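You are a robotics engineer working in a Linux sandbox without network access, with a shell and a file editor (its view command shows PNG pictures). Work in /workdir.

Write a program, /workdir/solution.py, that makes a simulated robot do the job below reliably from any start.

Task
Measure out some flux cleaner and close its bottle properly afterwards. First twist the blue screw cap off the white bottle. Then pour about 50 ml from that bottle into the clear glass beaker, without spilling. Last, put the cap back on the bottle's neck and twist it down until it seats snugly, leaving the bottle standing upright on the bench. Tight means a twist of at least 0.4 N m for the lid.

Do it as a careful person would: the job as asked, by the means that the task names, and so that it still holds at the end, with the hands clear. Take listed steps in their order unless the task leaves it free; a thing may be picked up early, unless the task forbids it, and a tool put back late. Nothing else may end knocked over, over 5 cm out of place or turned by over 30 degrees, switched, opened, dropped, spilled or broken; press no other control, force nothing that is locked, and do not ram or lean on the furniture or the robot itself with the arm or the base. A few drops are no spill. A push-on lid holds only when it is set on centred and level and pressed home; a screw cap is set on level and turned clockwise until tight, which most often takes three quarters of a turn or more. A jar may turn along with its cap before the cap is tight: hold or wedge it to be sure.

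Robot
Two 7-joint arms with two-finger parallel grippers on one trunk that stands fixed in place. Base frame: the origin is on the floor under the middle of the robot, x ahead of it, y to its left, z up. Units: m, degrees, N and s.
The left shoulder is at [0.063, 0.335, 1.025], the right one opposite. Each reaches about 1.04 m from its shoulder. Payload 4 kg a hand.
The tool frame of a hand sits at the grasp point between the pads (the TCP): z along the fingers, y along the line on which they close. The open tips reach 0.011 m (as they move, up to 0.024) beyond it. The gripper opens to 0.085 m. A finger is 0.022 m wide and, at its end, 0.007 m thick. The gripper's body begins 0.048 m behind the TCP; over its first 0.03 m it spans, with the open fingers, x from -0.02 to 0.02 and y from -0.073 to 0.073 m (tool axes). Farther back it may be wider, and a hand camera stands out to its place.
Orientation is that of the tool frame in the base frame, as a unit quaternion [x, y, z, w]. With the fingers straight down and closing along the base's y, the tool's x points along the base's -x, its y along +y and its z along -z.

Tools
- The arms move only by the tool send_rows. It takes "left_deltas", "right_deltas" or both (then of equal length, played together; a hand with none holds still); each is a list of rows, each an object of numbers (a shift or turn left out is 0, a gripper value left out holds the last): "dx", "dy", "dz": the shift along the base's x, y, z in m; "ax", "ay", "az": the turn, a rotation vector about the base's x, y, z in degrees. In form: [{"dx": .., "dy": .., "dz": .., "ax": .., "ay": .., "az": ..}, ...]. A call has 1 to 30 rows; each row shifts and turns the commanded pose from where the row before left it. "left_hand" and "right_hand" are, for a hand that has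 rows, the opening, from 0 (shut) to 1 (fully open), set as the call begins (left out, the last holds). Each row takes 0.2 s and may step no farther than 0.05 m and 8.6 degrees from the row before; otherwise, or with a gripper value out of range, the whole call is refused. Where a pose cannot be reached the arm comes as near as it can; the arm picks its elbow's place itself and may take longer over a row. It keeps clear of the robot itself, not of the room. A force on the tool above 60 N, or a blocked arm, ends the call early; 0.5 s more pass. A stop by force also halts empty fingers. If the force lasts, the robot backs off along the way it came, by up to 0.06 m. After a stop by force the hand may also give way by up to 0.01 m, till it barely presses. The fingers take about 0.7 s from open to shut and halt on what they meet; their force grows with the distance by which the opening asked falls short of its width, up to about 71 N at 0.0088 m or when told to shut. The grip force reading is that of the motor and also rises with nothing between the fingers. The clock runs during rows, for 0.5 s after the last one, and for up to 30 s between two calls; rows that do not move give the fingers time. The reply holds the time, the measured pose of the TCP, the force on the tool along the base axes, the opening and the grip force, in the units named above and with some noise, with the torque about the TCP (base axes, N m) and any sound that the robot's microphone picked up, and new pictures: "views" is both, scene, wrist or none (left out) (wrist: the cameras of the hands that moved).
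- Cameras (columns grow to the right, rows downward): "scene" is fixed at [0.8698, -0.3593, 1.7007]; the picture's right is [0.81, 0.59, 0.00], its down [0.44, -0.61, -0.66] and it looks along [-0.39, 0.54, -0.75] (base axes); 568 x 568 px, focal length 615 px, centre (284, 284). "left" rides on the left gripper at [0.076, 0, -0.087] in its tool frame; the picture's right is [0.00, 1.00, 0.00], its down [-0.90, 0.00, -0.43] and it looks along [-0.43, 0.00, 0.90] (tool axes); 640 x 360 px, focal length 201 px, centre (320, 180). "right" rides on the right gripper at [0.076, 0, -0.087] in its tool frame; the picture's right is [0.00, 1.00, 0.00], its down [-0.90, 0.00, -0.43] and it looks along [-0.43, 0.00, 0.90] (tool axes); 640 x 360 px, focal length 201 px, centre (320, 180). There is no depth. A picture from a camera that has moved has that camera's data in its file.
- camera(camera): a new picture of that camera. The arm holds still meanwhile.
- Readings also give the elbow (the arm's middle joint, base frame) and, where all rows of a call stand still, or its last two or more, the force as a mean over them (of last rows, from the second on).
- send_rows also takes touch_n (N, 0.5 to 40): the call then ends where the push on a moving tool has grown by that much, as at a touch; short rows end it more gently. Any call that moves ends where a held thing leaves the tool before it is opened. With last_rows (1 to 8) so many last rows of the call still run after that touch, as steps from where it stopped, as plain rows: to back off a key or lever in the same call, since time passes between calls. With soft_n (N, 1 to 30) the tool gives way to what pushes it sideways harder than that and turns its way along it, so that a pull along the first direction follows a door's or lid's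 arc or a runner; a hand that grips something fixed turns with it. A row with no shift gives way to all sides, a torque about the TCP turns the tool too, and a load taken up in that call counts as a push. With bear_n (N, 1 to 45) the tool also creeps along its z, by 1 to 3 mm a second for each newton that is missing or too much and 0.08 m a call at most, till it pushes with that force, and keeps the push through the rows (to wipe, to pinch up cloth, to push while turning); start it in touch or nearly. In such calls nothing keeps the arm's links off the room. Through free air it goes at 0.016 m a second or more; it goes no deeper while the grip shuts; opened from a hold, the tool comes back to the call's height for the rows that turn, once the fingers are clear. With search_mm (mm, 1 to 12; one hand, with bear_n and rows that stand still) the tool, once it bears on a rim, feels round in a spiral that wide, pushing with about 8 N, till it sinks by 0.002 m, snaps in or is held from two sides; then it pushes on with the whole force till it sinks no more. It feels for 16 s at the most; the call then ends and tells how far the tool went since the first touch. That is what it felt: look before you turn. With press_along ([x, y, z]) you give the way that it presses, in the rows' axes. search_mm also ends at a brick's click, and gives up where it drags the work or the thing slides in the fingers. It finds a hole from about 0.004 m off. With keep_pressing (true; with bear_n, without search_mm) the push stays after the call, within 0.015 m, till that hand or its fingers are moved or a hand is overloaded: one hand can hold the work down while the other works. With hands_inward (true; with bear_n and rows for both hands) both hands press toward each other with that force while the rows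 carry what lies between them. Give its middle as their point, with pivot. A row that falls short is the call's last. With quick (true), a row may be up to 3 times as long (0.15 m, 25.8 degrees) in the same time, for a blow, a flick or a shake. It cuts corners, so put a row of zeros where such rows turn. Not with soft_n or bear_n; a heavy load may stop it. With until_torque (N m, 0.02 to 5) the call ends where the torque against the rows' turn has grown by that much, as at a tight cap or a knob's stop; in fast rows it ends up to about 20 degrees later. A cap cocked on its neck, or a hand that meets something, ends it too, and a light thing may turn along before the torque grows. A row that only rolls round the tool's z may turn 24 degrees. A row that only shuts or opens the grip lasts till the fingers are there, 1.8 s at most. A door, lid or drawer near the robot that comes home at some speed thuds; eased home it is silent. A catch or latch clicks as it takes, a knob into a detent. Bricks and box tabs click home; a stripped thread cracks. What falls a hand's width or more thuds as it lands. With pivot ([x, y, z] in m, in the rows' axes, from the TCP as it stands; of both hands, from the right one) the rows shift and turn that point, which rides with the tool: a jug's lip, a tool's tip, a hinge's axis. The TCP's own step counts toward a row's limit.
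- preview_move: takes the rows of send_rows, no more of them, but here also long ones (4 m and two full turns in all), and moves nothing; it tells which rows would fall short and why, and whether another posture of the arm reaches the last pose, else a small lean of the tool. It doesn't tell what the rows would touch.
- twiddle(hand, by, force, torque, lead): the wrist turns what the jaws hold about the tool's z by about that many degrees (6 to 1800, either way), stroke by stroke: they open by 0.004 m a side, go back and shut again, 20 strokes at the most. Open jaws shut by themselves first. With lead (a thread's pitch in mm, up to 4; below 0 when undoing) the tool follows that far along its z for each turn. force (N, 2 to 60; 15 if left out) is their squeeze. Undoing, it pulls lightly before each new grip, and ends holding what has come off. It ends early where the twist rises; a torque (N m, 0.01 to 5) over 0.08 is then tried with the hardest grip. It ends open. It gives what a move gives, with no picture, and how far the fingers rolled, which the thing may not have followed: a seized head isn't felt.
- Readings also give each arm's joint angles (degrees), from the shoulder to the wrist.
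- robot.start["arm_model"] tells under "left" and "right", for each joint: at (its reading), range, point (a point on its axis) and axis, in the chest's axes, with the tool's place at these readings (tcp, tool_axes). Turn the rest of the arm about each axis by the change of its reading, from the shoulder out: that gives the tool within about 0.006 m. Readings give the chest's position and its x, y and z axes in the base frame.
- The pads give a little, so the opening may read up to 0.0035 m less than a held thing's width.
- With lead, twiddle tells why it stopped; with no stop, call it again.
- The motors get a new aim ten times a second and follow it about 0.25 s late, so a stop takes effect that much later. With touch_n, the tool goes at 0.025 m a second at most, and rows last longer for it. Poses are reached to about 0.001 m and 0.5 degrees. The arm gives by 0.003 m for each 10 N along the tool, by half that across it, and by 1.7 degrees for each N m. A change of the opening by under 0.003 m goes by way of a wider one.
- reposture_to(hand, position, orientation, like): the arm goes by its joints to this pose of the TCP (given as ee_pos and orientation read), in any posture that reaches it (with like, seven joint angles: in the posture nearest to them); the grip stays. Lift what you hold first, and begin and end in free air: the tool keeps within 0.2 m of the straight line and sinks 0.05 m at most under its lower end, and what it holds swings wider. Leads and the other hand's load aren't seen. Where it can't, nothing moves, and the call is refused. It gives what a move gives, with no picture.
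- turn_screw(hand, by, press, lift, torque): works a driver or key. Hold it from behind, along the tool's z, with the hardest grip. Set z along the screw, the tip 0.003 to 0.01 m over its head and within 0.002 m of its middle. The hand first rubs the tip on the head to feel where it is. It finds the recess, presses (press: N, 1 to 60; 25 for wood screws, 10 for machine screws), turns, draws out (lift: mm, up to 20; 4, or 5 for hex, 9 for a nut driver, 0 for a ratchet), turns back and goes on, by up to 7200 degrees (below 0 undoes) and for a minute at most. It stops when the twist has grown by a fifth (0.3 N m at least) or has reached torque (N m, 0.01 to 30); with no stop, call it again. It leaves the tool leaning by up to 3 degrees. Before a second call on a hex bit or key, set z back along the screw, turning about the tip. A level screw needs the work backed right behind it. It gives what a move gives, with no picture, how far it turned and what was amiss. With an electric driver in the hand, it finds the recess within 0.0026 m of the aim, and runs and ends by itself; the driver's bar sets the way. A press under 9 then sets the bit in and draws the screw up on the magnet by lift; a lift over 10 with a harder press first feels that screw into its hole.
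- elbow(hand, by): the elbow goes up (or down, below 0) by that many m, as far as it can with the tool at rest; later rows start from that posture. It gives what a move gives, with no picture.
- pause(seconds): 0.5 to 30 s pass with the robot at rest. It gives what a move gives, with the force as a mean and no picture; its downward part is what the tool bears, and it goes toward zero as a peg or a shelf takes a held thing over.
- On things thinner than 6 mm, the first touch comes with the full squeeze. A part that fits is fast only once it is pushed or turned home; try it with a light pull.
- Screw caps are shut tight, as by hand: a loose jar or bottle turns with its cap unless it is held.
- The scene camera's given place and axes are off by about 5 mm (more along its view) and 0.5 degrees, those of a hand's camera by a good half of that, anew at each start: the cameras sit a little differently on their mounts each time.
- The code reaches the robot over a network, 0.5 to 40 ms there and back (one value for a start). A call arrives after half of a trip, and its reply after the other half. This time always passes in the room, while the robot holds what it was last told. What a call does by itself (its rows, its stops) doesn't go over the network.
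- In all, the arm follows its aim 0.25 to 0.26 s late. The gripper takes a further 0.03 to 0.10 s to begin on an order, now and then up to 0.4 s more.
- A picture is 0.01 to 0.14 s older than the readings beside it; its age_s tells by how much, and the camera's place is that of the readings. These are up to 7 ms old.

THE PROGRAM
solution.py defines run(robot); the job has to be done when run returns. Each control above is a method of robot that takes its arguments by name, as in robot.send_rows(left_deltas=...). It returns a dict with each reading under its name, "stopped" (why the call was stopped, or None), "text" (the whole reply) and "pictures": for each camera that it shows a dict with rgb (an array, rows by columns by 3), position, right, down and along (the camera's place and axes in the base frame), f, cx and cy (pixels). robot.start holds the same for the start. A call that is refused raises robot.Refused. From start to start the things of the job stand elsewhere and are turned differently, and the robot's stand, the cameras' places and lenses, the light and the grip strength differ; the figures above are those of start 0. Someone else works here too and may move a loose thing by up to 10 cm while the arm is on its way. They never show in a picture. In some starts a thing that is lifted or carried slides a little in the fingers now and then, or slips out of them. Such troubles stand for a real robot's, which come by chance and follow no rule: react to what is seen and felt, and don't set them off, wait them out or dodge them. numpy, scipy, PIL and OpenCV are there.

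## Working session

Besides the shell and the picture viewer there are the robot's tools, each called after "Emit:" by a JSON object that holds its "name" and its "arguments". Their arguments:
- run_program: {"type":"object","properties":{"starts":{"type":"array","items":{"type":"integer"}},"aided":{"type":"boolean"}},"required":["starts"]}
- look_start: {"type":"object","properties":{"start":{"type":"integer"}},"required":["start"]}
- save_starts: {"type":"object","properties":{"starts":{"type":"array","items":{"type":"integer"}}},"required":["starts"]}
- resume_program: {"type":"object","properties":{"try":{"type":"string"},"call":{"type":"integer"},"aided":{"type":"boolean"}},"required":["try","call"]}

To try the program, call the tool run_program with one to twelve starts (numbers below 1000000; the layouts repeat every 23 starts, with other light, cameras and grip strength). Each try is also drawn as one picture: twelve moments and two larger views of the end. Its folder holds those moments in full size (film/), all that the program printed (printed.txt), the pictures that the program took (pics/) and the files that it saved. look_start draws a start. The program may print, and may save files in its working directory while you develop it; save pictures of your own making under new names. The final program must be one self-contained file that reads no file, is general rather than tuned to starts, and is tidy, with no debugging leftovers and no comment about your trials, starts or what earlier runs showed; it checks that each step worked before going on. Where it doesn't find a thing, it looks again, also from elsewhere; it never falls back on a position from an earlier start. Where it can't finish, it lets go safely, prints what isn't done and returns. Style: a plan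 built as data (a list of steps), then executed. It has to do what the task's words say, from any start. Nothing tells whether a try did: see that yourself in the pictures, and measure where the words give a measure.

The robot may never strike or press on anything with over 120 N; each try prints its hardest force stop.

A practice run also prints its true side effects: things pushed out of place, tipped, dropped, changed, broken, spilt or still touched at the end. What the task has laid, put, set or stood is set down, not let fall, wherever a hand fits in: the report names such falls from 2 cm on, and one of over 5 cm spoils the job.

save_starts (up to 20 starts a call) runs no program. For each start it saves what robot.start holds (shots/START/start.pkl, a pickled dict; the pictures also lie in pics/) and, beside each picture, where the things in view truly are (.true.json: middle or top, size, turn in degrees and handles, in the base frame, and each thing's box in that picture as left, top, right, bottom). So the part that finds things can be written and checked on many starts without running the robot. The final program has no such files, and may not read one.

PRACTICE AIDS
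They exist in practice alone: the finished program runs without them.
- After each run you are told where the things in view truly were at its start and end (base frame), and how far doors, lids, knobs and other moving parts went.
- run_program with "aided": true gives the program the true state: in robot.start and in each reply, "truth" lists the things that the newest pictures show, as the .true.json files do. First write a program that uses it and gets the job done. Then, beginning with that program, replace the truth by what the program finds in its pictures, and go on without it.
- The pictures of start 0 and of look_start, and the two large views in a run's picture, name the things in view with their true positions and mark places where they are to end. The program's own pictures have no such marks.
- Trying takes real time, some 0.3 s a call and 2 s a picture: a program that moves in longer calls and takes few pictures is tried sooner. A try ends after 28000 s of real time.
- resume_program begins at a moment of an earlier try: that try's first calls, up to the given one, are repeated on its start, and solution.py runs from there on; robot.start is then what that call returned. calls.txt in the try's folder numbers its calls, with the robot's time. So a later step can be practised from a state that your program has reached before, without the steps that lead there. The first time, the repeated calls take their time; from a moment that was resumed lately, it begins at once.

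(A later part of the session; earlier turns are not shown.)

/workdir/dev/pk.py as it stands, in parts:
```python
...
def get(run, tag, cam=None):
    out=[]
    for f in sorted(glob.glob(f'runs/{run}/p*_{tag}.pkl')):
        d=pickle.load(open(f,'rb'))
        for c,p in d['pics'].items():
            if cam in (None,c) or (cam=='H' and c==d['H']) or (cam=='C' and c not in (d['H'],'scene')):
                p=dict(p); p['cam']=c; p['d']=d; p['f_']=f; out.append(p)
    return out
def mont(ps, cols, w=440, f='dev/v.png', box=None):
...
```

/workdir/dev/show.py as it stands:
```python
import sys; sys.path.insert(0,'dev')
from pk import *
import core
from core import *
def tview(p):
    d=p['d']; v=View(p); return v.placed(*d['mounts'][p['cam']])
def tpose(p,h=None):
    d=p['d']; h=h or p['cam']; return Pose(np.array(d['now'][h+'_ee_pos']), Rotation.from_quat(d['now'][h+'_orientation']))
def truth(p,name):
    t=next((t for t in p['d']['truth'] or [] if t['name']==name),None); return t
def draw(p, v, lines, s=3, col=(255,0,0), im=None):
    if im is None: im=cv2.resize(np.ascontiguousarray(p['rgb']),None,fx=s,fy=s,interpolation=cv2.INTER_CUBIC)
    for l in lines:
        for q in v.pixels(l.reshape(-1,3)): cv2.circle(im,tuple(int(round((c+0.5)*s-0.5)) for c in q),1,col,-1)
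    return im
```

```bash
cd /workdir && sed -n 800,1250p dev/core.py; cat dev/hook.py dev/mk.sh
```

```text
        raised = pose.shifted(max(0, BENCH + HIGH - lowest) * UP)
        arms.move(self.holder, [raised, hold.upright(mouth, now, HIGH)], 0.014, 3.5)
        arms.move(self.holder, [hold.upright(foot, yaw, HIGH)])

    def put_bottle_down(self):
        arms, place = self.arms, self.bottle
        self.park(self.capper)
        away = place - self.beaker
        place = place + unit(away * [1, 1, 0]) * max(0, 0.1 - np.hypot(*away[:2]))
        if plan_grasp(self.holder, self.hold, place, self.things())[0] == np.inf:
            raise Trouble("the bottle's place is not free")
        if not np.allclose(place, self.bottle):
            self.bottle, self.yaw = place, plan_grasp(self.holder, self.hold, place, self.things())[1]
        self.carry(place, self.yaw)
        try:
            for up in (0.06, 0.012):
                self.see_held()
                arms.move(self.holder, [self.hold.upright(place, self.yaw, up)], 0.012, 3.0)
        except Slipped:
            pass
        self.let_bottle_go()
        if self.see_standing(0.04) == np.inf:
            raise Trouble('the bottle is not seen standing upright')

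    # The cap.

    def present(self):
        """Hold the bottle still, leaning towards the capper."""
        cost, (mouth, yaw) = plan_work(self.holder, self.hold, self.things())
        if cost == np.inf:
            raise Slipped('the capper cannot reach the bottle as it is held')
        if distance(self.arms.pose(self.holder).point(self.hold.mouth), mouth) > 0.03:
            self.carry(mouth, yaw)
        for _ in range(3):
            before = self.hold
            self.arms.move(self.holder, [before.pose(mouth, yaw, SIDE[self.holder] * WORK_TILT)], 0.012, 3.0)
            self.check_hold()
            if distance(before.mouth, self.hold.mouth) < 0.004 and abs(before.lean - self.hold.lean) < 3:
                break

    def over_mouth(self, above):
        return self.neck.capping(self.arms.pose(self.holder), above)

    def bring_capper(self):
        hover = self.over_mouth(0.06)
        if distance(self.arms.pose(self.capper).p, hover.p) > 0.08:
            aside = 0.3 * (self.arms.pose(self.capper).p - hover.p)
            self.arms.move(self.capper, [hover.shifted(aside + 0.01 * UP), hover], 0.025, 6.0)
            self.free_wrist = self.arms.wrist(self.capper)

    def twist(self, above, **how):
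        """Centre the open fingers on the cap and twist it; gives why the twisting stopped."""
        for step in (0.008, 0.003):
            self.arms.move(self.capper, [self.over_mouth(above)], step)
        reply = self.arms.call('twiddle', hand=self.capper, **how)
        if 'crack' in reply['text']:
            raise Trouble('the thread cracked')
        return reply['stopped'] or ''

    def lift_capper(self):
        """Draw the capper off along the bottle's axis and unwind its wrist."""
        pose = self.arms.pose(self.capper)
        self.arms.move(self.capper, [Pose(self.over_mouth(0.055).p, pose.R)], 0.008)
        self.arms.roll_to(self.capper, self.free_wrist)

    def take_cap_off(self):
        arms = self.arms
        arms.grip(self.capper, CAP_OPENING)
        self.bring_capper()
        for _ in range(4):
            lift = self.see_held(play=0.012)
            stop = self.twist(0.011 + lift, by=-900, force=60, lead=-3)
            pose = arms.pose(self.capper)
            if 'come off' in stop and not arms.feel(self.capper, pose.shifted(pose.R.apply(-0.016 * UP)), 10.0):
                self.has_cap, self.opened, self.capped = True, True, False
                self.cap, self.fresh_look = FRESH_CAP, None
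                self.lift_capper()
                self.see_held()
                return self.see_cap()
            arms.grip(self.capper, CAP_OPENING)
            self.lift_capper()
        raise Trouble('the cap did not come off')

    def uncap(self):
        if self.capped:
            self.present()
            self.take_cap_off()
        self.park(self.capper)

    def cap_over_mouth(self, gap, aside_mm=(0, 0)):
        """The capper's pose that holds the cap level, its edge that far over the mouth."""
        level = self.over_mouth(gap + CAP_MID - CAP_LOW)
        R = level.R * turn([0, 1, 0], self.cap[3])
        return Pose(level.point(np.r_[aside_mm, 0] / 1000) - R.apply(self.cap[:3]), R)

    def cap_sunk(self):
        """How far the cap's edge is below the mouth."""
        axis = self.arms.pose(self.holder).R.apply(self.neck.axis)
        return (self.cap_over_mouth(0).p - self.arms.pose(self.capper).p) @ axis

    def set_cap_on(self):
        """Centre the cap over the mouth, feel it onto the neck and let go of it."""
        arms, hand = self.arms, self.capper
        for _ in range(3):
            self.see_cap()
            arms.move(hand, [self.cap_over_mouth(0.026)], 0.008)
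            self.see_held()
            self.see_cap()
            for aside in PROBES_MM:
                arms.move(hand, [self.cap_over_mouth(0.004, aside)], 0.004)
                arms.feel(hand, self.cap_over_mouth(-0.014, aside), 3.5, 0.0015)
                if self.cap_sunk() > 0.005:
                    arms.grip(hand, CAP_OPENING)
                    self.has_cap, self.capped = False, True
                    return
                arms.move(hand, [self.cap_over_mouth(0.007, aside)], 0.004)
            self.lift_capper()
        raise Trouble('the cap did not go onto the neck')

    def tighten(self):
        """Twist the cap down; tells whether it has become tight on its seat."""
        for _ in range(2):
            lift = self.see_held(play=0.012)
            stop = self.twist(0.0135 + lift, by=900, force=30, lead=3, torque=TIGHT_NM)
            self.arms.grip(self.capper, CAP_OPENING)
            self.lift_capper()
            if 'torque asked for' in stop and self.see_held(play=0.012) < 0.001:
                return True
        return False

    def recap(self):
        self.present()
        self.bring_capper()
        for tries_left in (2, 1, 0):
            if self.has_cap:
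                self.set_cap_on()
            if self.tighten():
                return self.park(self.capper)
            if tries_left:
                self.take_cap_off()
        raise Trouble('the cap did not seat tightly')

    # The pour.

    def see_beaker(self, view, spread):
        """Find the beaker near where it is thought to stand."""
        def mark(feet, width):
            return rim_mark(view, feet, width) if self.poured else beaker_sign(view, feet, width)
        foot, quality = search(mark, self.beaker, [spread, spread, 0.001], (4, 2.5, 1.5), 4000)
        if quality > 0.22:
            self.beaker = foot
        return quality > 0.22

    def go_to_beaker(self):
        """Bring the tilted bottle low beside the beaker; gives the way to pour and a view."""
        arms, hand, shun = self.arms, self.holder, []
        for _ in range(5):
            cost, way = plan_pour(hand, self.hold, self.beaker, self.things(False))
            if cost == np.inf:
                raise Trouble('there is no free way to pour')
            poses = [self.hold.pouring(self.beaker, *way, tilt, VIEW_BACK, HIGH - LOW)
                     for tilt in np.linspace(0, VIEW_TILT, 5)]
            self.carry(poses[0].point(self.hold.mouth), way[0])
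            arms.move(hand, poses[1:], 0.012, 3.0)
            view = arms.look(hand)
            self.check_hold(view)
            if self.see_beaker(view.moved(arms.pose(hand)), 0.03):
                view = self.view_beaker(way)
                if self.see_beaker(view, 0.008):
                    return way, view
            shun.append(self.beaker)
            if not self.spot_beaker(self.all_views(), shun):
                self.carry(*plan_work(hand, self.hold, self.things())[1])
                self.spot_beaker(self.all_views(), shun[:-1])
                shun = []
        raise Trouble('the beaker is not to be seen')

    def view_beaker(self, way):
        arms = self.arms
        arms.move(self.holder, [self.hold.pouring(self.beaker, *way, VIEW_TILT, VIEW_BACK)], 0.012, 2.5)
        view = arms.look(self.holder)
        self.see_held(view)
        return view.moved(arms.pose(self.holder))

    def dose(self, way, tilt):
        """Tip the bottle over the beaker to that tilt till the flow has died down."""
        arms, hand = self.arms, self.holder
        arms.move(hand, [self.hold.pouring(self.beaker, *way, min(72, tilt - 9))], 0.012, 2.5)
        self.see_held()
        dry = self.hold.pouring(self.beaker, *way, min(72, tilt - 9))
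        arms.move(hand, [dry, self.hold.pouring(self.beaker, *way, tilt - 5)], 0.006, 2.0)
        arms.move(hand, [self.hold.pouring(self.beaker, *way, tilt)], 0.005, 0.7)
        arms.call('pause', seconds=8)
        arms.move(hand, [dry], 0.006, 2.5)
        arms.call('pause', seconds=1.5)

    def pour(self):
        arms = self.arms
        self.park(self.capper)
        way, view = self.go_to_beaker()
        weight = arms.weigh(self.holder, 20) + self.poured * N_PER_ML
        if self.gauge is None:
            self.gauge = Gauge(view, self.beaker)
            self.dose_tilt = FULL_TILT - max(0, weight - FULL_N - 0.05) / N_PER_ML / ML_PER_DEGREE
        for _ in range(25):
            self.gauge.foot = self.beaker
            missing = TARGET_ML - self.poured
            if missing < SHORT_ML:
                break
            if not self.hold.is_firm():
                raise Slipped('the bottle has slid too far in the fingers')
            self.dose_tilt += min(missing, 30) / ML_PER_DEGREE
            if self.dose_tilt > 100:
                break
            self.dose(way, self.dose_tilt)
            view = self.view_beaker(way)
            if not self.gauge.in_place(view):
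                way, view = self.go_to_beaker()
                self.gauge.foot = self.beaker
            seen = self.gauge.millilitres(view)
            self.poured = max(0, (weight - arms.weigh(self.holder, 30)) / N_PER_ML) if seen is None else seen
        if not -SHORT_ML < self.poured - TARGET_ML < OVER_ML:
            raise Trouble(f'the beaker holds about {self.poured:.0f} ml')

    # The end.

    def lay_cap_down(self):
        """Set the cap down on a bare part of the bench."""
        arms, hand = self.arms, self.capper
        R = turn(UP, 20 * SIDE[hand]) * turn([0, 1, 0], -20) * Rotation.from_quat([0, 1, 0, 0])
        places = np.array([(x, SIDE[hand] * y, BENCH) for x in np.arange(0.62, 0.82, 0.01)
                           for y in np.arange(0.1, 0.5, 0.01)])
        standing = self.things() + [(self.bottle, BODY_R, CAP_TOP)]
        free = [strain(hand, pose.shifted(0.22 * UP)) + crowding([hand_balls(pose)], standing) < 3
                for pose in (Pose(place + 0.03 * UP, R) for place in places)]
        bare = bare_sign(arms.scene(), places) + bare_sign(arms.look_out(hand), places)
        low = Pose(places[np.argmax(bare * free)] + 0.015 * UP, R)
        arms.move(hand, [low.shifted(0.24 * UP), low.shifted(0.14 * UP)])
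        arms.feel(hand, low, 3.0)
        if arms.pose(hand).p[2] < BENCH + 0.04:
            arms.grip(hand, 0.5)
            self.has_cap = False
        arms.move(hand, [low.shifted(0.24 * UP)])

    def clear_hands(self):
        """Put down whatever is still held, and move the hands away."""
        if self.holding:
            self.let_bottle_go()
        if self.has_cap:
            self.lay_cap_down()
        if self.capper:
            self.park(self.capper)

    def recover(self):
        """After a slip: see where the cap is, put the bottle down and grip it afresh."""
        if self.has_cap and self.arms.gap(self.capper) < 0.02:
            view = self.arms.look(self.holder)
            self.has_cap, self.capped = False, fit_held(view, True, 0.012)[-1] > fit_held(view, False)[-1]
            self.arms.grip(self.capper, CAP_OPENING)
        self.put_bottle_down()
        self.take_bottle()


# Each step: what it is, how it is done, and what must hold before it.
PLAN = [
    ('find the bottle and the beaker', Job.survey, lambda job: True),
    ('pick up the bottle', Job.take_bottle, lambda job: job.bottle is not None and job.beaker is not None),
    ('twist the cap off', Job.uncap, lambda job: job.holding),
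    ('pour 50 ml into the beaker', Job.pour, lambda job: job.holding and job.opened),
    ('screw the cap back on', Job.recap, lambda job: job.holding and job.has_cap),
    ('stand the bottle on the bench', Job.put_bottle_down, lambda job: job.holding),
    ('clear the hands', Job.clear_hands, lambda job: True),
]


def attempt(job, step):
    """Do a step; if the bottle slips meanwhile, grip it afresh and do the step again."""
    for _ in range(3):
        try:
            return step(job)
        except Slipped:
            job.recover()
    return step(job)


def run(robot):
    job, undone = Job(robot), []
    for name, step, ready in PLAN:
        try:
            if not ready(job):
                raise Trouble('an earlier step failed')
            attempt(job, step)
        except (Trouble, robot.Refused) as why:
            undone.append(f'Not done: {name} ({why}).')
    print('\n'.join(undone) or f'Done: about {job.poured:.0f} ml poured, cap tight, bottle standing.')


# ---- development hook
import pickle, time, traceback, sys
np.set_printoptions(suppress=True, linewidth=220, precision=2)
LOG = open('log.txt', 'w')
def say(*a): print(*a, file=LOG, flush=True)
class Spy:
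    def __init__(s, robot):
        s._r, s.start, s.Refused, s.n, s.known, s.now, s.job, s.prev = robot, robot.start, robot.Refused, 0, {}, robot.start, None, {}
        s.keep('start', robot.start)
    def keep(s, tag, out):
        for t in out.get('truth', []): s.known[t['name']] = t
        if out.get('pictures'):
            j = s.job
            pickle.dump(dict(tag=tag, pics={c: dict(p) for c, p in out['pictures'].items()}, truth=out.get('truth'), now={k: v for k, v in s.now.items() if k not in ('pictures', 'text', 'arm_model', 'truth')},
                H=j and j.holder, mounts=j and j.arms.mounts, beaker=j and j.beaker, bottle=j and j.bottle, capped=j and j.capped), open(f'p{s.n:03d}_{tag}.pkl', 'wb'))
    def __getattr__(s, name):
        def f(**k):
            stack = [fr.name for fr in traceback.extract_stack() if fr.name in vars(Job)]
            out = getattr(s._r, name)(**k); s.n += 1
            if 'left_ee_pos' in out: s.now = out
            s.keep('-'.join(stack[-2:]), out)
            msg = ''
            if name != 'camera' and s.job.holder:
                for nm, h in (('flux cleaner bottle', s.job.holder), ('lid', s.job.capper), ('lab beaker', None)):
                    t = next((t for t in out.get('truth', []) if t['name'] == nm), None)
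                    if not t: continue
                    c = np.array(t['centre'])
                    if h and s.now[h + '_finger_gap'] < 0.075 and s.now[h + '_gripper_force'] > 20:
                        P = Pose(np.array(s.now[h + '_ee_pos']), Rotation.from_quat(s.now[h + '_orientation'])); loc = P.inverse().point(c) * 1000
                        if nm + 'h' not in s.prev or np.linalg.norm(loc - s.prev[nm + 'h']) > 2.5: msg += f" {nm[:4]} IN HAND {loc.round(1)} tilt {t.get('tilt')};"; s.prev[nm + 'h'] = loc
                    elif nm != 'lid' and nm in s.prev and np.linalg.norm(c - s.prev[nm]) > 0.003: msg += f" {nm[:4]} MOVED {np.round(c - s.prev[nm], 3) * 1000};"
                    s.prev[nm] = c
            extra = [l for l in out['text'].split('\n') if l and not l.startswith(('left', 'right', 'chest', 'time', 'stopped'))] if name != 'camera' else []
            if name == 'pause' and k['seconds'] > 1.6: msg += f" force {out[s.job.holder + '_mean force']}"
            if msg or extra or out.get('stopped') or name == 'twiddle':
                say(s.n, out.get('time_s'), '/'.join(stack[-2:]), name, msg, out.get('stopped') or '', extra or '')
            return out
        return f
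def true(name): return np.array(SPY.known[name]['centre']) if name in SPY.known else np.full(3, np.nan)
def wrap(owner, name, after):
    f = owner[name] if isinstance(owner, dict) else getattr(owner, name)
    def g(*a, **k):
        r = f(*a, **k); say('   ', SPY.n, name, after(r, *a, **k)); return r
    owner.__setitem__(name, g) if isinstance(owner, dict) else setattr(owner, name, g)
G = globals()
def held_err(r, view, capped, play=0):
    P = SPY.job.arms.pose(SPY.job.holder); a = leaning(r[1], r[2])
    return f"mouth {r[0] * 1000} lean {r[1]:.1f} roll {r[2]:.1f} lift {r[3] * 1000:.1f} q {r[4]:.2f} err {(r[0] - 0.084 * a - P.inverse().point(true('flux cleaner bottle'))) * 1000} gap {SPY.job.arms.gap(SPY.job.holder)}" + (f" truelift {np.linalg.norm(true('lid') - true('flux cleaner bottle')) * 1000 - 79:.1f}" if play else '')
wrap(G, 'fit_held', held_err)
wrap(G, 'fit_mount', lambda r, v: f"{r[0] * 1000} q {r[1]:.2f}")
wrap(G, 'fit_standing', lambda r, *a: f"err {(r[0] - true('flux cleaner bottle'))[:2] * 1000} q {r[1]:.2f}")
wrap(G, 'fit_cap', lambda r, *a: f"{r[0] * [1000, 1000, 1000, 1]} q {r[1]:.2f} err {(r[0][:3] - SPY.job.arms.pose(SPY.job.capper).inverse().point(true('lid'))) * 1000} tilt {np.degrees(np.arccos(SPY.job.arms.pose(SPY.job.capper).R.apply(cap_axis(r[0][3]))[2])):.1f} vs {SPY.known.get('lid', {}).get('tilt')}")
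NAMES = {'bottle_sign': 'flux cleaner bottle', 'beaker_sign': 'lab beaker', 'spray_sign': 'flux cleaner spray bottle'}
wrap(G, 'scan', lambda r, v, sign, *a: f"{sign.__name__} {r[0][:2] * 1000} err {(r[0] - true(NAMES[sign.__name__]))[:2] * 1000} strength {r[1]:.2f}")
wrap(Job, 'see_beaker', lambda r, j, *a: f"{r} err {(j.beaker - true('lab beaker'))[:2] * 1000} z {(j.beaker[2] - BENCH) * 1000:.1f} q {LASTQ[0]:.2f}")
wrap(Gauge, 'millilitres', lambda r, g, v: f"{r} tilt {SPY.job.dose_tilt:.2f} rim {g.steady(v)[1]:.2f}/{g.clear:.2f} peak {(g.profile(v, g.steady(v)[0] + g.offset) - g.empty).max():.2f}")
wrap(Job, 'cap_sunk', lambda r, j: f"{r * 1000:.1f} true lid-bottle {j.arms.pose(j.holder).R.inv().apply(true('lid') - true('flux cleaner bottle')) * 1000 - 79 * j.neck.axis}")
wrap(Job, 'see_cap', lambda r, j: f"err {(j.cap[:3] - j.arms.pose(j.capper).inverse().point(true('lid'))) * 1000} lean {j.cap[3]:.1f}")
wrap(Job, 'choose_hands', lambda r, j: j.holder)
wrap(Job, 'present', lambda r, j: f"{j.arms.pose(j.holder).point(j.hold.mouth)}")
wrap(Job, 'bring_capper', lambda r, j: f"{j.arms.now[j.capper + '_joint angles']}")
wrap(Job, 'go_to_beaker', lambda r, j: f"{r[0]} {j.arms.now[j.holder + '_joint angles']}")
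LASTQ = [0]; _search = search
def search(*a):
    r = _search(*a); LASTQ[0] = r[1]; return r
_init = Job.__init__
def init(s, robot): _init(s, robot); robot.job = s
Job.__init__ = init
_tinit = Trouble.__init__
def tinit(s, *a):
    _tinit(s, *a); say('!!! TROUBLE', SPY.n, type(s).__name__, a, [fr.name for fr in traceback.extract_stack() if fr.name in vars(Job)], SPY.now['left_joint angles'], SPY.now['right_joint angles'])
Trouble.__init__ = tinit
_run = run
def run(robot):
    global SPY
    SPY = Spy(robot)
    try: _run(SPY)
    except Exception as e: say(traceback.format_exc()); print('CRASH', repr(e)[:150])
    say('END', SPY.now['time_s'])
cd /workdir && cat dev/core.py dev/hook.py > solution.py && python -c "import solution" && rm -f log.txt
```

```bash
cd /workdir && cat dev/t25.py dev/gs.py dev/pk.py dev/ed.py; timeout 550 python dev/t25.py
```

```text
from gs import *
D=gauge_set(['009','010','011','012','013','014'])
H=np.arange(0,0.04,0.0001)
def prof(v,foot,layer,a0,a1,w,r=0.0325):
    lines=Lathe(v,foot+H[:,None]*UP).arc(0,r,a0,a1,40); i,o=v.across(layer,lines,w,(1,-1)); return np.tanh((i-o)/0.05).mean(1)
def peak(y): return np.average(H,weights=np.maximum(y-0.75*y.max(),0))*1000
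rows=[]
for d in D:
    g=Gauge(d['v0'],d['foot']); f=g.steady(d['v'])[0]+g.offset
    row=[d['V'],g.millilitres(d['v'])]
    for layer,sg in (('tint',1),('grey',-1)):
        for a0,a1 in ((-60,60),(120,240)):
            y=sg*(prof(d['v'],f,layer,a0,a1,1.5)-prof(d['v0'],d['foot'],layer,a0,a1,1.5)); row.append(peak(y)*3.484)
    row.append((f-d['foot'])@[0,0,1000]); rows.append(row)
    print(d['f'][5:21],int(d['good']),np.round(row,1), ((d['foot']-d['true'])[:2]*1000).round(1), round(d['foot'][2]*1000-900,1))
R=np.array(rows)
for k,n in enumerate(['old','tint near','tint far','grey near','grey far']):
    e=R[:,k+1]-R[:,0]; big=R[:,0]>40; print(n,'all',np.median(e).round(1),e.std().round(1),'big',np.median(e[big]).round(1),e[big].std().round(1))
import sys,os,re; sys.path.insert(0,'dev')
from show import *
def bview(p): return tview(p).moved(tpose(p))
def gauge_set(prefixes):
    out=[]
    for run in sorted(r for r in os.listdir('runs') if r[:3] in prefixes):
        ps=get(run,'*view_beaker')
        if len(ps)<2: continue
        log=open(f'runs/{run}/log.txt').read()
        tilts=[float(x) for x in re.findall(r'TILT ([\d.]+)',log)] or [float(x) for x in re.findall(r'millilitres \S+ tilt ([\d.]+)',log)]
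        W=[float(x) for x in re.findall(r'WEIGHT.*\] ([\d.]+)',log)]
        if len(tilts)!=len(ps)-1: print('skip',run); continue
        for i,p in enumerate(ps[1:]):
            V=15.2*(max(tilts[:i+1])-80.71)
            if W: V=0.5*V+0.5*(2.44-W[i+1])/0.00775
            out.append(dict(run=run,v0=bview(ps[0]),v=bview(p),foot=p['d']['beaker'],V=V,good=bool(W),true=np.array(truth(p,'lab beaker')['centre']) if truth(p,'lab beaker') else None,f=p['f_']))
    return out
import pickle, glob, sys, numpy as np, cv2
def get(run, tag, cam=None):
    out=[]
    for f in sorted(glob.glob(f'runs/{run}/p*_{tag}.pkl')):
        d=pickle.load(open(f,'rb'))
        for c,p in d['pics'].items():
            if cam in (None,c) or (cam=='H' and c==d['H']) or (cam=='C' and c not in (d['H'],'scene')):
                p=dict(p); p['cam']=c; p['d']=d; p['f_']=f; out.append(p)
    return out
def mont(ps, cols, w=440, f='dev/v.png', box=None):
    ims=[]
    for p in ps:
        im=p['rgb'] if box is None else p['rgb'][box[1]:box[3],box[0]:box[2]]
        s=w/im.shape[1]; im=cv2.resize(im,None,fx=s,fy=s,interpolation=cv2.INTER_AREA if s<1 else cv2.INTER_CUBIC)
        cv2.putText(im,p['f_'][9:-4].replace('start',''),(3,14),0,0.5,(255,255,0),1); ims.append(im)
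    h=min(i.shape[0] for i in ims); ims=[i[:h,:w] for i in ims]
    while len(ims)%cols: ims.append(np.zeros_like(ims[0]))
    cv2.imwrite(f,np.vstack([np.hstack(ims[i:i+cols]) for i in range(0,len(ims),cols)])[...,::-1])
class Ed:
    def __init__(s,f): s.f=f; s.s=open(f).read()
    def rep(s,a,b):
        assert s.s.count(a)==1,(s.s.count(a),a); s.s=s.s.replace(a,b)
    def between(s,a,b,new):
        assert s.s.count(a)==1,(s.s.count(a),a)
        i=s.s.index(a); j=s.s.index(b,i); s.s=s.s[:i]+new+s.s[j:]
    def save(s): open(s.f,'w').write(s.s)
009_start6/p060_ 0 [29.3 17.9  0.3 34.  19.5 30.1 -0.1] [-1.2 -0.1] 0.5
009_start6/p071_ 0 [58.7 54.4  0.3 70.8 65.7  4.   0.2] [-1.2 -0.1] 0.5
010_start2/p066_ 0 [29.3 13.2 24.7 27.1 12.  23.6 -0.1] [-1.2 -1.5] -0.6
010_start2/p077_ 0 [58.7 51.5 50.6 66.4 60.   2.  -0. ] [-1.2 -1.5] -0.6
010_start4/p069_ 0 [29.3 20.6 32.9 33.4 19.8 27.8  0. ] [-1.1 -2.1] 1.4
010_start4/p080_ 0 [58.2 54.5 37.1 72.6 68.1  2.5 -0.2] [-1.1 -2.1] 1.4
010_start6/p065_ 0 [29.3 21.4  0.2 36.8 15.9 33.5 -0.1] [-1.2  0.1] 0.2
010_start6/p076_ 0 [57.3 50.3  0.2 66.4 59.6  2.9  0. ] [-1.2  0.1] 0.2
011_start2/p066_ 0 [29.3 29.1 33.9 46.4 42.4  0.6  0.2] [-0.9 -1.7] -0.9
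011_start2/p077_ 0 [49.9 40.5 42.6 55.3 52.3  1.4 -0.1] [-0.9 -1.7] -0.9
011_start2/p088_ 0 [59.1 51.  58.9 66.1 59.1  2.3  0.1] [-0.9 -1.7] -0.9
011_start4/p066_ 0 [29.3 24.8 33.8 39.7 17.5 34.5  0.3] [-0.1 -2. ] 0.7
011_start4/p077_ 0 [54.  48.5 34.6 67.2 62.  10.3  0.5] [-0.1 -2. ] 0.7
011_start6/p065_ 0 [29.3 17.8  0.2 33.6 16.1 31.1 -0.5] [-1.2  0.3] 0.9
011_start6/p076_ 0 [58.7 52.   0.2 68.  60.8  3.3 -0.4] [-1.2  0.3] 0.9
012_start1/p071_ 0 [29.3 23.5 30.9 38.7 15.7 37.6 -0.4] [-2.  -1.7] 0.0
012_start1/p082_ 0 [55.3 56.8 62.8 72.6 63.5  2.2 -0.4] [-2.  -1.7] 0.0
012_start2/p072_ 0 [29.3 20.6 29.9 36.2 12.1 31.   0.1] [-1.4 -1.5] -0.8
012_start2/p084_ 0 [58.1 39.  31.4 56.  54.5  0.8 -0. ] [-1.4 -1.5] -0.8
012_start2/p095_ 0 [68.9 58.5 41.1 73.5 64.8  1.7  0.2] [-1.4 -1.5] -0.8
012_start3/p069_ 0 [29.3 28.4 16.2 44.6 31.8  0.9 -0. ] [0.6 0.1] 0.6
012_start3/p080_ 0 [50.5 47.4  1.5 62.5 54.2  3.5 -0.1] [0.6 0.1] 0.6
012_start3/p091_ 0 [53.  52.1  1.3 67.4 46.8  3.8  0.1] [0.6 0.1] 0.6
012_start4/p069_ 0 [29.3 22.4 32.2 37.2 15.8 32.3  0. ] [-0.1 -1.8] 0.6
012_start4/p080_ 0 [56.4 44.2 48.3 64.9 63.1 72.6  0.5] [-0.1 -2.8] 0.6
012_start4/p091_ 0 [62.  66.7 52.6 82.9 74.4  8.6  0.7] [-0.1 -2.8] 0.6
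012_start6/p075_ 0 [29.3 20.2  0.3 36.1 23.2  8.4  0.1] [-1.3 -0. ] 0.3
012_start6/p087_ 0 [58.5 50.   0.3 66.1 60.1  2.7 -0.1] [-1.3 -0. ] 0.3
013_start4/p072_ 0 [29.3 22.7 34.6 35.8 20.2 31.7  0.1] [-1. -2.] 1.3
013_start4/p083_ 0 [56.1 47.2 38.3 66.2 64.6 42.4  0. ] [-1. -2.] 1.3
013_start4/p095_ 0 [58.7 49.3 32.5 67.5 54.8 39.3 -0. ] [-1. -2.] 1.3
013_start6/p074_ 0 [29.3 20.8  0.2 36.6 16.9 30.3 -0. ] [-1.1  0.1] 0.6
013_start6/p085_ 0 [57.9 47.6  0.2 63.7 57.4  2.5 -0.2] [-1.1  0.1] 0.6
014_start0/p093_ 1 [32.2 28.8  1.4 44.2 22.9  0.7  0.2] [-2.5 -0.5] -0.2
014_start0/p109_ 1 [48.5 42.8  4.8 58.  60.5  2.8  0.6] [-2.5 -0.5] -0.2
014_start0/p125_ 1 [59.8 56.1  1.5 72.8 68.1  4.1  0.4] [-2.5 -0.5] -0.2
014_start10/p082 1 [25.9 21.   3.9 38.  19.4 35.   0.1] [-2.  -2.4] 0.4
014_start10/p099 1 [58.3 46.2  1.2 63.5 65.6  2.3 -0.2] [-2.  -2.4] 0.4
014_start10/p116 1 [59.8 47.5  1.1 65.1 66.   2.3 -0.2] [-2.  -2.4] 0.4
014_start5/p072_ 1 [27.8 17.1 21.7 32.8 15.2 32.3  0. ] [ 0.  -2.9] 0.2
014_start5/p088_ 1 [59.8 53.9 64.  67.9 64.1  2.1  0.3] [ 0.  -2.9] 0.2
014_start7/p074_ 1 [28.5 19.3  0.4 34.1 14.7 35.3 -0.3] [-0.9 -1.3] 0.3
014_start7/p090_ 1 [62.  57.4  0.5 74.5 66.9  3.1 -0.5] [-0.9 -1.3] 0.3
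014_start8/p075_ 1 [28.2 23.5 10.9 41.2 30.1 26.8  0.1] [ 0.6 -0.1] -0.4
014_start8/p092_ 1 [57.7 54.6 12.6 71.4 67.2  4.8 -0.2] [ 0.6 -0.1] -0.4
014_start9/p075_ 1 [27.7 23.1 32.4 37.5 16.9 37.1 -0.3] [-1.5 -2.2] -0.0
014_start9/p091_ 1 [55.9 49.6 54.4 64.5 63.1  2.8  0.2] [-1.5 -2.2] -0.0
old all -6.9 4.3 big -6.7 4.6
tint near all -22.0 22.6 big -27.7 23.5
tint far all 8.7 4.5 big 9.1 4.5
grey near all 1.3 8.9 big 4.9 4.9
grey far all -43.6 27.3 big -54.7 16.7
```

```bash
cd /workdir && ls runs/014_start10 | head -80; tail -40 runs/014_start10/log.txt | cut -c1-330; cat runs/014_start10/printed.txt
```

```text
calls.txt
film
film.png
log.txt
p000_start.pkl
p003_survey-calibrate.pkl
p007_survey-calibrate.pkl
p009_survey.pkl
p011_survey.pkl
p016_reach_for_bottle-see_standing.pkl
p020_reach_for_bottle-see_standing.pkl
p023_reach_for_bottle-see_standing.pkl
p029_check_hold-see_held.pkl
p035_check_hold-see_held.pkl
p040_take_cap_off-see_held.pkl
p049_take_cap_off-see_held.pkl
p051_take_cap_off-see_cap.pkl
p060_pour-go_to_beaker.pkl
p064_go_to_beaker-view_beaker.pkl
p074_dose-see_held.pkl
p082_pour-view_beaker.pkl
p090_dose-see_held.pkl
p099_pour-view_beaker.pkl
p108_dose-see_held.pkl
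p116_pour-view_beaker.pkl
p127_check_hold-see_held.pkl
p131_set_cap_on-see_cap.pkl
p134_set_cap_on-see_held.pkl
p136_set_cap_on-see_cap.pkl
p156_tighten-see_held.pkl
p164_tighten-see_held.pkl
p174_take_cap_off-see_held.pkl
p183_take_cap_off-see_held.pkl
p185_take_cap_off-see_cap.pkl
p187_set_cap_on-see_cap.pkl
p190_set_cap_on-see_held.pkl
p192_set_cap_on-see_cap.pkl
p210_tighten-see_held.pkl
p220_tighten-see_held.pkl
pics
printed.txt
solution.py
    147 cap_sunk 2.5 true lid-bottle [11.22 -0.67 -5.54]
150 861.7 recap/set_cap_on send_rows  stopped in row 9 (left hand): the force on the tool changed by as much as was asked; the commanded pose now lies on the row's line, as far along as the tool got 
    150 cap_sunk 1.9 true lid-bottle [13.67  0.81 -3.38]
151 862.8 recap/set_cap_on send_rows  lid IN HAND [-0.3  0.  -0.1] tilt 21;  
153 866.5 recap/set_cap_on send_rows  stopped in row 11 (left hand): the force on the tool changed by as much as was asked; the commanded pose now lies on the row's line, as far along as the tool got 
    153 cap_sunk 6.0 true lid-bottle [10.5   0.74 -6.1 ]
    156 fit_held mouth [ 69.96  -0.26 -32.4 ] lean -19.4 roll -0.1 lift 9.6 q 0.28 err [0.48 0.17 0.88] gap 0.0648 truelift 7.8
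159 932.2 tighten/twist twiddle   ['fingers rolled: 750.0', 'strokes: 5']
    164 fit_held mouth [ 69.73  -0.46 -31.89] lean -18.4 roll -0.4 lift 11.4 q 0.28 err [-0.22 -0.07 -0.29] gap 0.0648 truelift 7.4
167 1001.7 tighten/twist twiddle   ['fingers rolled: 770.0', 'strokes: 5']
    172 bring_capper [-15.3, 32.8, -27.4, 44.6, 5.1, 86.7, 129.6]
    174 fit_held mouth [ 69.66  -0.45 -31.77] lean -18.4 roll -0.4 lift 1.2 q 0.37 err [-0.31 -0.08 -0.24] gap 0.0648 truelift 1.4
177 1024.3 take_cap_off/twist twiddle  lid IN HAND [-1.5 -0.2 16.3] tilt 21; it has come off its thread and is still held ['fingers rolled: -290.0', 'strokes: 2']
180 1033.7 take_cap_off/lift_capper send_rows  lid IN HAND [-0.4  0.1 10.7] tilt 21;  
    183 fit_held mouth [ 69.76  -0.38 -31.91] lean -18.4 roll -0.3 lift 0.0 q 0.52 err [-0.21 -0.12 -0.38] gap 0.0648
    185 fit_cap [-2.27  0.17 11.51 -0.52] q 0.34 err [-1.69 -0.29  1.01] tilt 21.1 vs 21
    185 see_cap err [-1.69 -0.29  1.01] lean -0.5
    187 fit_cap [-2.04  0.2  11.3  -0.89] q 0.34 err [-1.46 -0.25  0.79] tilt 21.1 vs 21
    187 see_cap err [-1.46 -0.25  0.79] lean -0.9
    190 fit_held mouth [ 69.77  -0.37 -31.89] lean -18.3 roll -0.3 lift 0.0 q 0.50 err [-0.27 -0.11 -0.48] gap 0.0648
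    192 fit_cap [-1.78  0.13 11.02 -1.  ] q 0.33 err [-1.2  -0.22  0.85] tilt 21.4 vs 21
    192 see_cap err [-1.2  -0.22  0.85] lean -1.0
195 1047.9 recap/set_cap_on send_rows  stopped in row 10 (left hand): the force on the tool changed by as much as was asked; the commanded pose now lies on the row's line, as far along as the tool got 
    195 cap_sunk 0.9 true lid-bottle [11.08 -0.53 -5.91]
198 1051.9 recap/set_cap_on send_rows  stopped in row 9 (left hand): the force on the tool changed by as much as was asked; the commanded pose now lies on the row's line, as far along as the tool got 
    198 cap_sunk 1.0 true lid-bottle [11.87  0.43 -5.55]
201 1055.9 recap/set_cap_on send_rows  stopped in row 8 (left hand): the force on the tool changed by as much as was asked; the commanded pose now lies on the row's line, as far along as the tool got 
    201 cap_sunk 0.7 true lid-bottle [11.39  0.23 -7.26]
204 1060.0 recap/set_cap_on send_rows  stopped in row 9 (left hand): the force on the tool changed by as much as was asked; the commanded pose now lies on the row's line, as far along as the tool got 
    204 cap_sunk 0.7 true lid-bottle [11.15  0.37 -4.43]
207 1064.9 recap/set_cap_on send_rows  stopped in row 13 (left hand): the force on the tool changed by as much as was asked; the commanded pose now lies on the row's line, as far along as the tool got 
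    207 cap_sunk 10.0 true lid-bottle [ 3.57  0.01 -1.07]
    210 fit_held mouth [ 69.64  -0.45 -31.85] lean -18.4 roll -0.4 lift 3.1 q 0.35 err [-0.17 -0.17 -0.79] gap 0.0648 truelift 3.7
213 1110.2 tighten/twist twiddle  the twist at the wrist rose to the torque asked for ['fingers rolled: 267.0', 'strokes: 4']
    220 fit_held mouth [ 69.58  -0.47 -31.81] lean -18.4 roll -0.4 lift 0.0 q 0.38 err [ 0.21  0.64 -0.43] gap 0.0648 truelift 1.1
!!! TROUBLE 224 Trouble ('the right hand fell short of its pose',) ['put_bottle_down', 'carry'] [-22.6, -14.1, -18.7, 92.1, 8.3, 59.0, 161.1] [-4.0, 79.5, -104.0, 64.7, -88.3, -35.5, 174.7]
225 1132.0 clear_hands/let_bottle_go pause  force [0.09, 0.04, -2.08]  
227 1141.2 clear_hands/let_bottle_go send_rows  stopped in row 11 (right hand): the force on the tool changed by as much as was asked; the commanded pose now lies on the row's line, as far along as the tool got 
228 1143.7 clear_hands/let_bottle_go pause  force [-0.56, 0.21, -0.16]  
END 1149.7
Not done: stand the bottle on the bench (the right hand fell short of its pose).
```

```bash
cd /workdir && cat > dev/t26.py <<'E'
import sys; sys.path.insert(0,'dev')
from pk import *
p=get('014_start8','*view_beaker')[-1]
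for t in p['d']['truth']: print(t)
ps=[get(r,'*view_beaker')[k] for r in ('014_start8','014_start5') for k in (0,1,-1)]
mont(ps,3,w=500,box=(170,0,470,300))
E
python dev/t26.py; grep -n "" runs/014_start10/log.txt | sed -n 1,75p | cut -c1-260
```

```text
{'name': 'flux cleaner bottle', 'centre': [0.66, 0.1, 1.022], 'size': [0.068, 0.068, 0.168], 'yaw': 143.0, 'tilt': 60, 'foot_top_z': [0.944, 1.1]}
{'name': 'lab beaker', 'centre': [0.687, -0.012, 0.947], 'size': [0.075, 0.071, 0.095], 'yaw': -38.0, 'tilt': 0, 'foot_top_z': [0.9, 0.995]}
{'name': 'lid', 'centre': [0.48, -0.385, 1.258], 'size': [0.034, 0.034, 0.016], 'yaw': 131.0, 'tilt': 45, 'foot_top_z': [1.237, 1.279]}
{'name': 'steel parts dish', 'centre': [0.727, -0.17, 0.921], 'size': [0.15, 0.146, 0.042], 'yaw': -90.0, 'tilt': 0, 'foot_top_z': [0.9, 0.942]}
{'name': 'lot card', 'centre': [0.71, 0.37, 0.9], 'size': [0.127, 0.076, 0.0], 'yaw': -93.0, 'tilt': 0, 'foot_top_z': [0.9, 0.9]}
{'name': 'flux cleaner spray bottle', 'centre': [1.027, 0.21, 1.012], 'size': [0.099, 0.052, 0.225], 'yaw': -90.0, 'tilt': 0, 'foot_top_z': [0.9, 1.125]}
{'name': 'flux cleaner spray bottle trigger', 'centre': [1.027, 0.241, 1.08], 'handles': [[1.027, 0.248, 1.075]], 'moves': 'turns', 'axis': [-1.0, 0.0, 0.0], 'pivot': [1.027, 0.237, 1.103], 'now': -0.0, 'shut_open': [0.0, 20.0]}
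{'name': 'ink pad', 'centre': [0.94, 0.4, 0.908], 'size': [0.11, 0.144, 0.016], 'yaw': -90.0, 'tilt': 0, 'foot_top_z': [0.9, 0.916]}
{'name': 'marker pen', 'centre': [0.72, -0.4, 0.909], 'size': [0.135, 0.02, 0.018], 'yaw': -70.0, 'tilt': 0, 'foot_top_z': [0.9, 0.918]}
1:    3 fit_mount [ 2.6  -0.98 -1.98] q 0.78
2:    7 fit_mount [ 0.7  -1.11 -5.69] q 0.73
3:    11 scan bottle_sign [837. -56.] err [0. 3.] strength 2.18
4:    11 scan beaker_sign [867.  37.] err [-6. -4.] strength 1.10
5:    11 scan spray_sign [957. 100.] err [nan nan] strength 3.00
6:    11 choose_hands right
7:    16 fit_standing err [-0.25 -1.3 ] q 0.33
8:    20 fit_standing err [0.44 1.42] q 0.31
9:    23 fit_standing err [-0.67 -0.31] q 0.30
10:26 34.6 take_bottle send_rows  flux IN HAND [-4.  -0.3  0.1] tilt 0;  
11:    29 fit_held mouth [ 78.14  -0.44 -18.27] lean -12.4 roll -0.4 lift 0.0 q 0.37 err [ 0.31 -0.05 -0.15] gap 0.0672
12:    35 fit_held mouth [ 76.95  -0.34 -20.86] lean -13.7 roll -0.2 lift 0.0 q 0.40 err [ 0.16 -0.69  0.33] gap 0.0667
13:    35 present [0.68 0.3  1.14]
14:    38 bring_capper [7.0, 27.1, 20.8, 48.8, -21.7, 87.0, 126.6]
15:    40 fit_held mouth [ 76.89  -0.41 -20.73] lean -13.6 roll -0.3 lift 0.0 q 0.37 err [ 0.07 -0.62  0.33] gap 0.0667 truelift 0.8
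16:43 79.8 take_cap_off/twist twiddle  lid IN HAND [-0.4  0.2 15.5] tilt 21; it has come off its thread and is still held ['fingers rolled: -301.0', 'strokes: 3']
17:46 89.3 take_cap_off/lift_capper send_rows  lid IN HAND [-1.1  0.   6.9] tilt 22;  
18:    49 fit_held mouth [ 76.89  -0.31 -20.77] lean -12.9 roll -0.3 lift 0.0 q 0.50 err [ 0.07  0.3  -0.14] gap 0.0667
19:    51 fit_cap [-2.17  0.14  8.09 -1.55] q 0.33 err [-1.54 -0.18  0.51] tilt 22.0 vs 22
20:    51 see_cap err [-1.54 -0.18  0.51] lean -1.5
21:57 110.5 pour/go_to_beaker send_rows  flux IN HAND [-5.8  0.2 -2.5] tilt 60;  
22:    60 fit_held mouth [ 75.96  -0.48 -23.16] lean -14.0 roll -0.3 lift 0.0 q 0.47 err [-0.55 -0.38 -0.58] gap 0.065
23:    60 see_beaker True err [-1.01 -3.3 ] z -0.2 q 0.59
24:    64 fit_held mouth [ 75.97  -0.49 -23.19] lean -13.9 roll -0.3 lift 0.0 q 0.49 err [-0.23  0.26 -0.63] gap 0.065
25:65 147.0 pour/go_to_beaker pause  force [0.02, 0.07, -2.41]  
26:66 177.5 pour/go_to_beaker pause  force [-0.01, -0.02, -2.41]  
27:67 208.0 pour/go_to_beaker pause  force [-0.02, 0.04, -2.44]  
28:68 238.6 pour/go_to_beaker pause  force [0.02, 0.0, -2.43]  
29:69 269.1 pour/go_to_beaker pause  force [0.02, -0.06, -2.47]  
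30:WEIGHT 69 [2.41 2.41 2.44 2.43 2.47] 2.432
31:    69 see_beaker True err [-2.01 -2.37] z 0.4 q 0.55
32:    69 go_to_beaker (np.float64(4.748120632370885), -1) [14.9, 58.4, -39.5, 84.5, -43.6, -73.8, 113.6]
33:70 289.7 pour pause  force [0.08, -0.03, -2.46]  
34:    74 fit_held mouth [ 73.18  -0.35 -27.4 ] lean -16.2 roll -0.1 lift 0.0 q 0.46 err [ 0.22 -0.32 -0.72] gap 0.0648
35:77 305.9 dose/dose pause  force [0.03, 0.06, -2.28]  
36:TILT 82.46
37:    82 fit_held mouth [ 73.17  -0.39 -27.42] lean -16.1 roll -0.2 lift 0.0 q 0.49 err [ 0.29  0.1  -1.1 ] gap 0.0648
38:83 343.3 pour pause  force [-0.01, 0.03, -2.22]  
39:84 373.8 pour pause  force [0.0, -0.01, -2.3]  
40:85 404.4 pour pause  force [-0.03, 0.0, -2.25]  
41:86 434.9 pour pause  force [-0.02, 0.02, -2.27]  
42:87 465.4 pour pause  force [-0.04, -0.02, -2.18]  
43:WEIGHT 87 [2.22 2.3  2.25 2.27 2.18] 2.244
44:    87 millilitres 21.037147646042847 tilt 82.64 rim 0.58/0.58 peak 0.48
45:88 467.4 dose/dose send_rows  flux IN HAND [-10.2   0.4  -4.8] tilt 72;  
46:    90 fit_held mouth [ 70.01  -0.3  -31.78] lean -18.4 roll -0.2 lift 0.0 q 0.47 err [ 0.43 -0.15  0.46] gap 0.0648
47:94 481.7 dose/dose pause  force [0.01, -0.06, -1.92]  
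48:TILT 84.49
49:    99 fit_held mouth [ 69.98  -0.32 -31.72] lean -18.4 roll -0.2 lift 0.0 q 0.51 err [ 0.51 -0.39  0.26] gap 0.0648
50:100 519.0 pour pause  force [-0.02, 0.04, -2.04]  
51:101 549.5 pour pause  force [-0.01, 0.01, -1.93]  
52:102 580.1 pour pause  force [0.03, 0.02, -1.96]  
53:103 610.6 pour pause  force [-0.04, 0.09, -1.98]  
54:104 641.1 pour pause  force [0.01, -0.02, -2.0]  
55:WEIGHT 104 [2.04 1.93 1.96 1.98 2.  ] 1.982
56:    104 millilitres 46.20413997293785 tilt 84.50 rim 0.63/0.58 peak 0.47
57:    108 fit_held mouth [ 69.98  -0.34 -31.78] lean -18.2 roll -0.2 lift 0.0 q 0.47 err [ 0.47  0.16 -0.52] gap 0.0648
58:111 657.6 dose/dose pause  force [-0.01, 0.0, -2.03]  
59:TILT 84.79
60:    116 fit_held mouth [ 69.97  -0.32 -31.75] lean -18.4 roll -0.2 lift 0.0 q 0.51 err [ 0.27 -0.73 -0.35] gap 0.0648
61:117 695.1 pour pause  force [0.05, 0.01, -2.04]  
62:118 725.6 pour pause  force [0.04, -0.02, -2.01]  
63:119 756.1 pour pause  force [0.03, 0.01, -1.99]  
64:120 786.7 pour pause  force [0.01, 0.02, -1.98]  
65:121 817.2 pour pause  force [0.0, 0.03, -1.95]  
66:WEIGHT 121 [2.04 2.01 1.99 1.98 1.95] 1.994
67:    121 millilitres 47.51954608367987 tilt 84.75 rim 0.67/0.58 peak 0.47
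68:    127 fit_held mouth [ 69.88  -0.39 -31.62] lean -17.9 roll -0.3 lift 0.0 q 0.54 err [-0.39  0.57 -0.69] gap 0.0648
69:    127 present [0.68 0.3  1.14]
70:    129 bring_capper [3.6, 28.9, 18.7, 45.7, -23.4, 89.7, 127.5]
71:    131 fit_cap [-2.71  0.1   6.49 -0.7 ] q 0.33 err [-1.68  0.06  1.12] tilt 21.9 vs 22
72:    131 see_cap err [-1.68  0.06  1.12] lean -0.7
73:    134 fit_held mouth [ 69.91  -0.41 -31.66] lean -18.0 roll -0.3 lift 0.0 q 0.48 err [-0.36  0.52 -0.5 ] gap 0.0648
74:    136 fit_cap [-1.73  0.11  5.51 -1.52] q 0.32 err [-0.51  0.03  0.14] tilt 22.2 vs 22
75:    136 see_cap err [-0.51  0.03  0.14] lean -1.5
```

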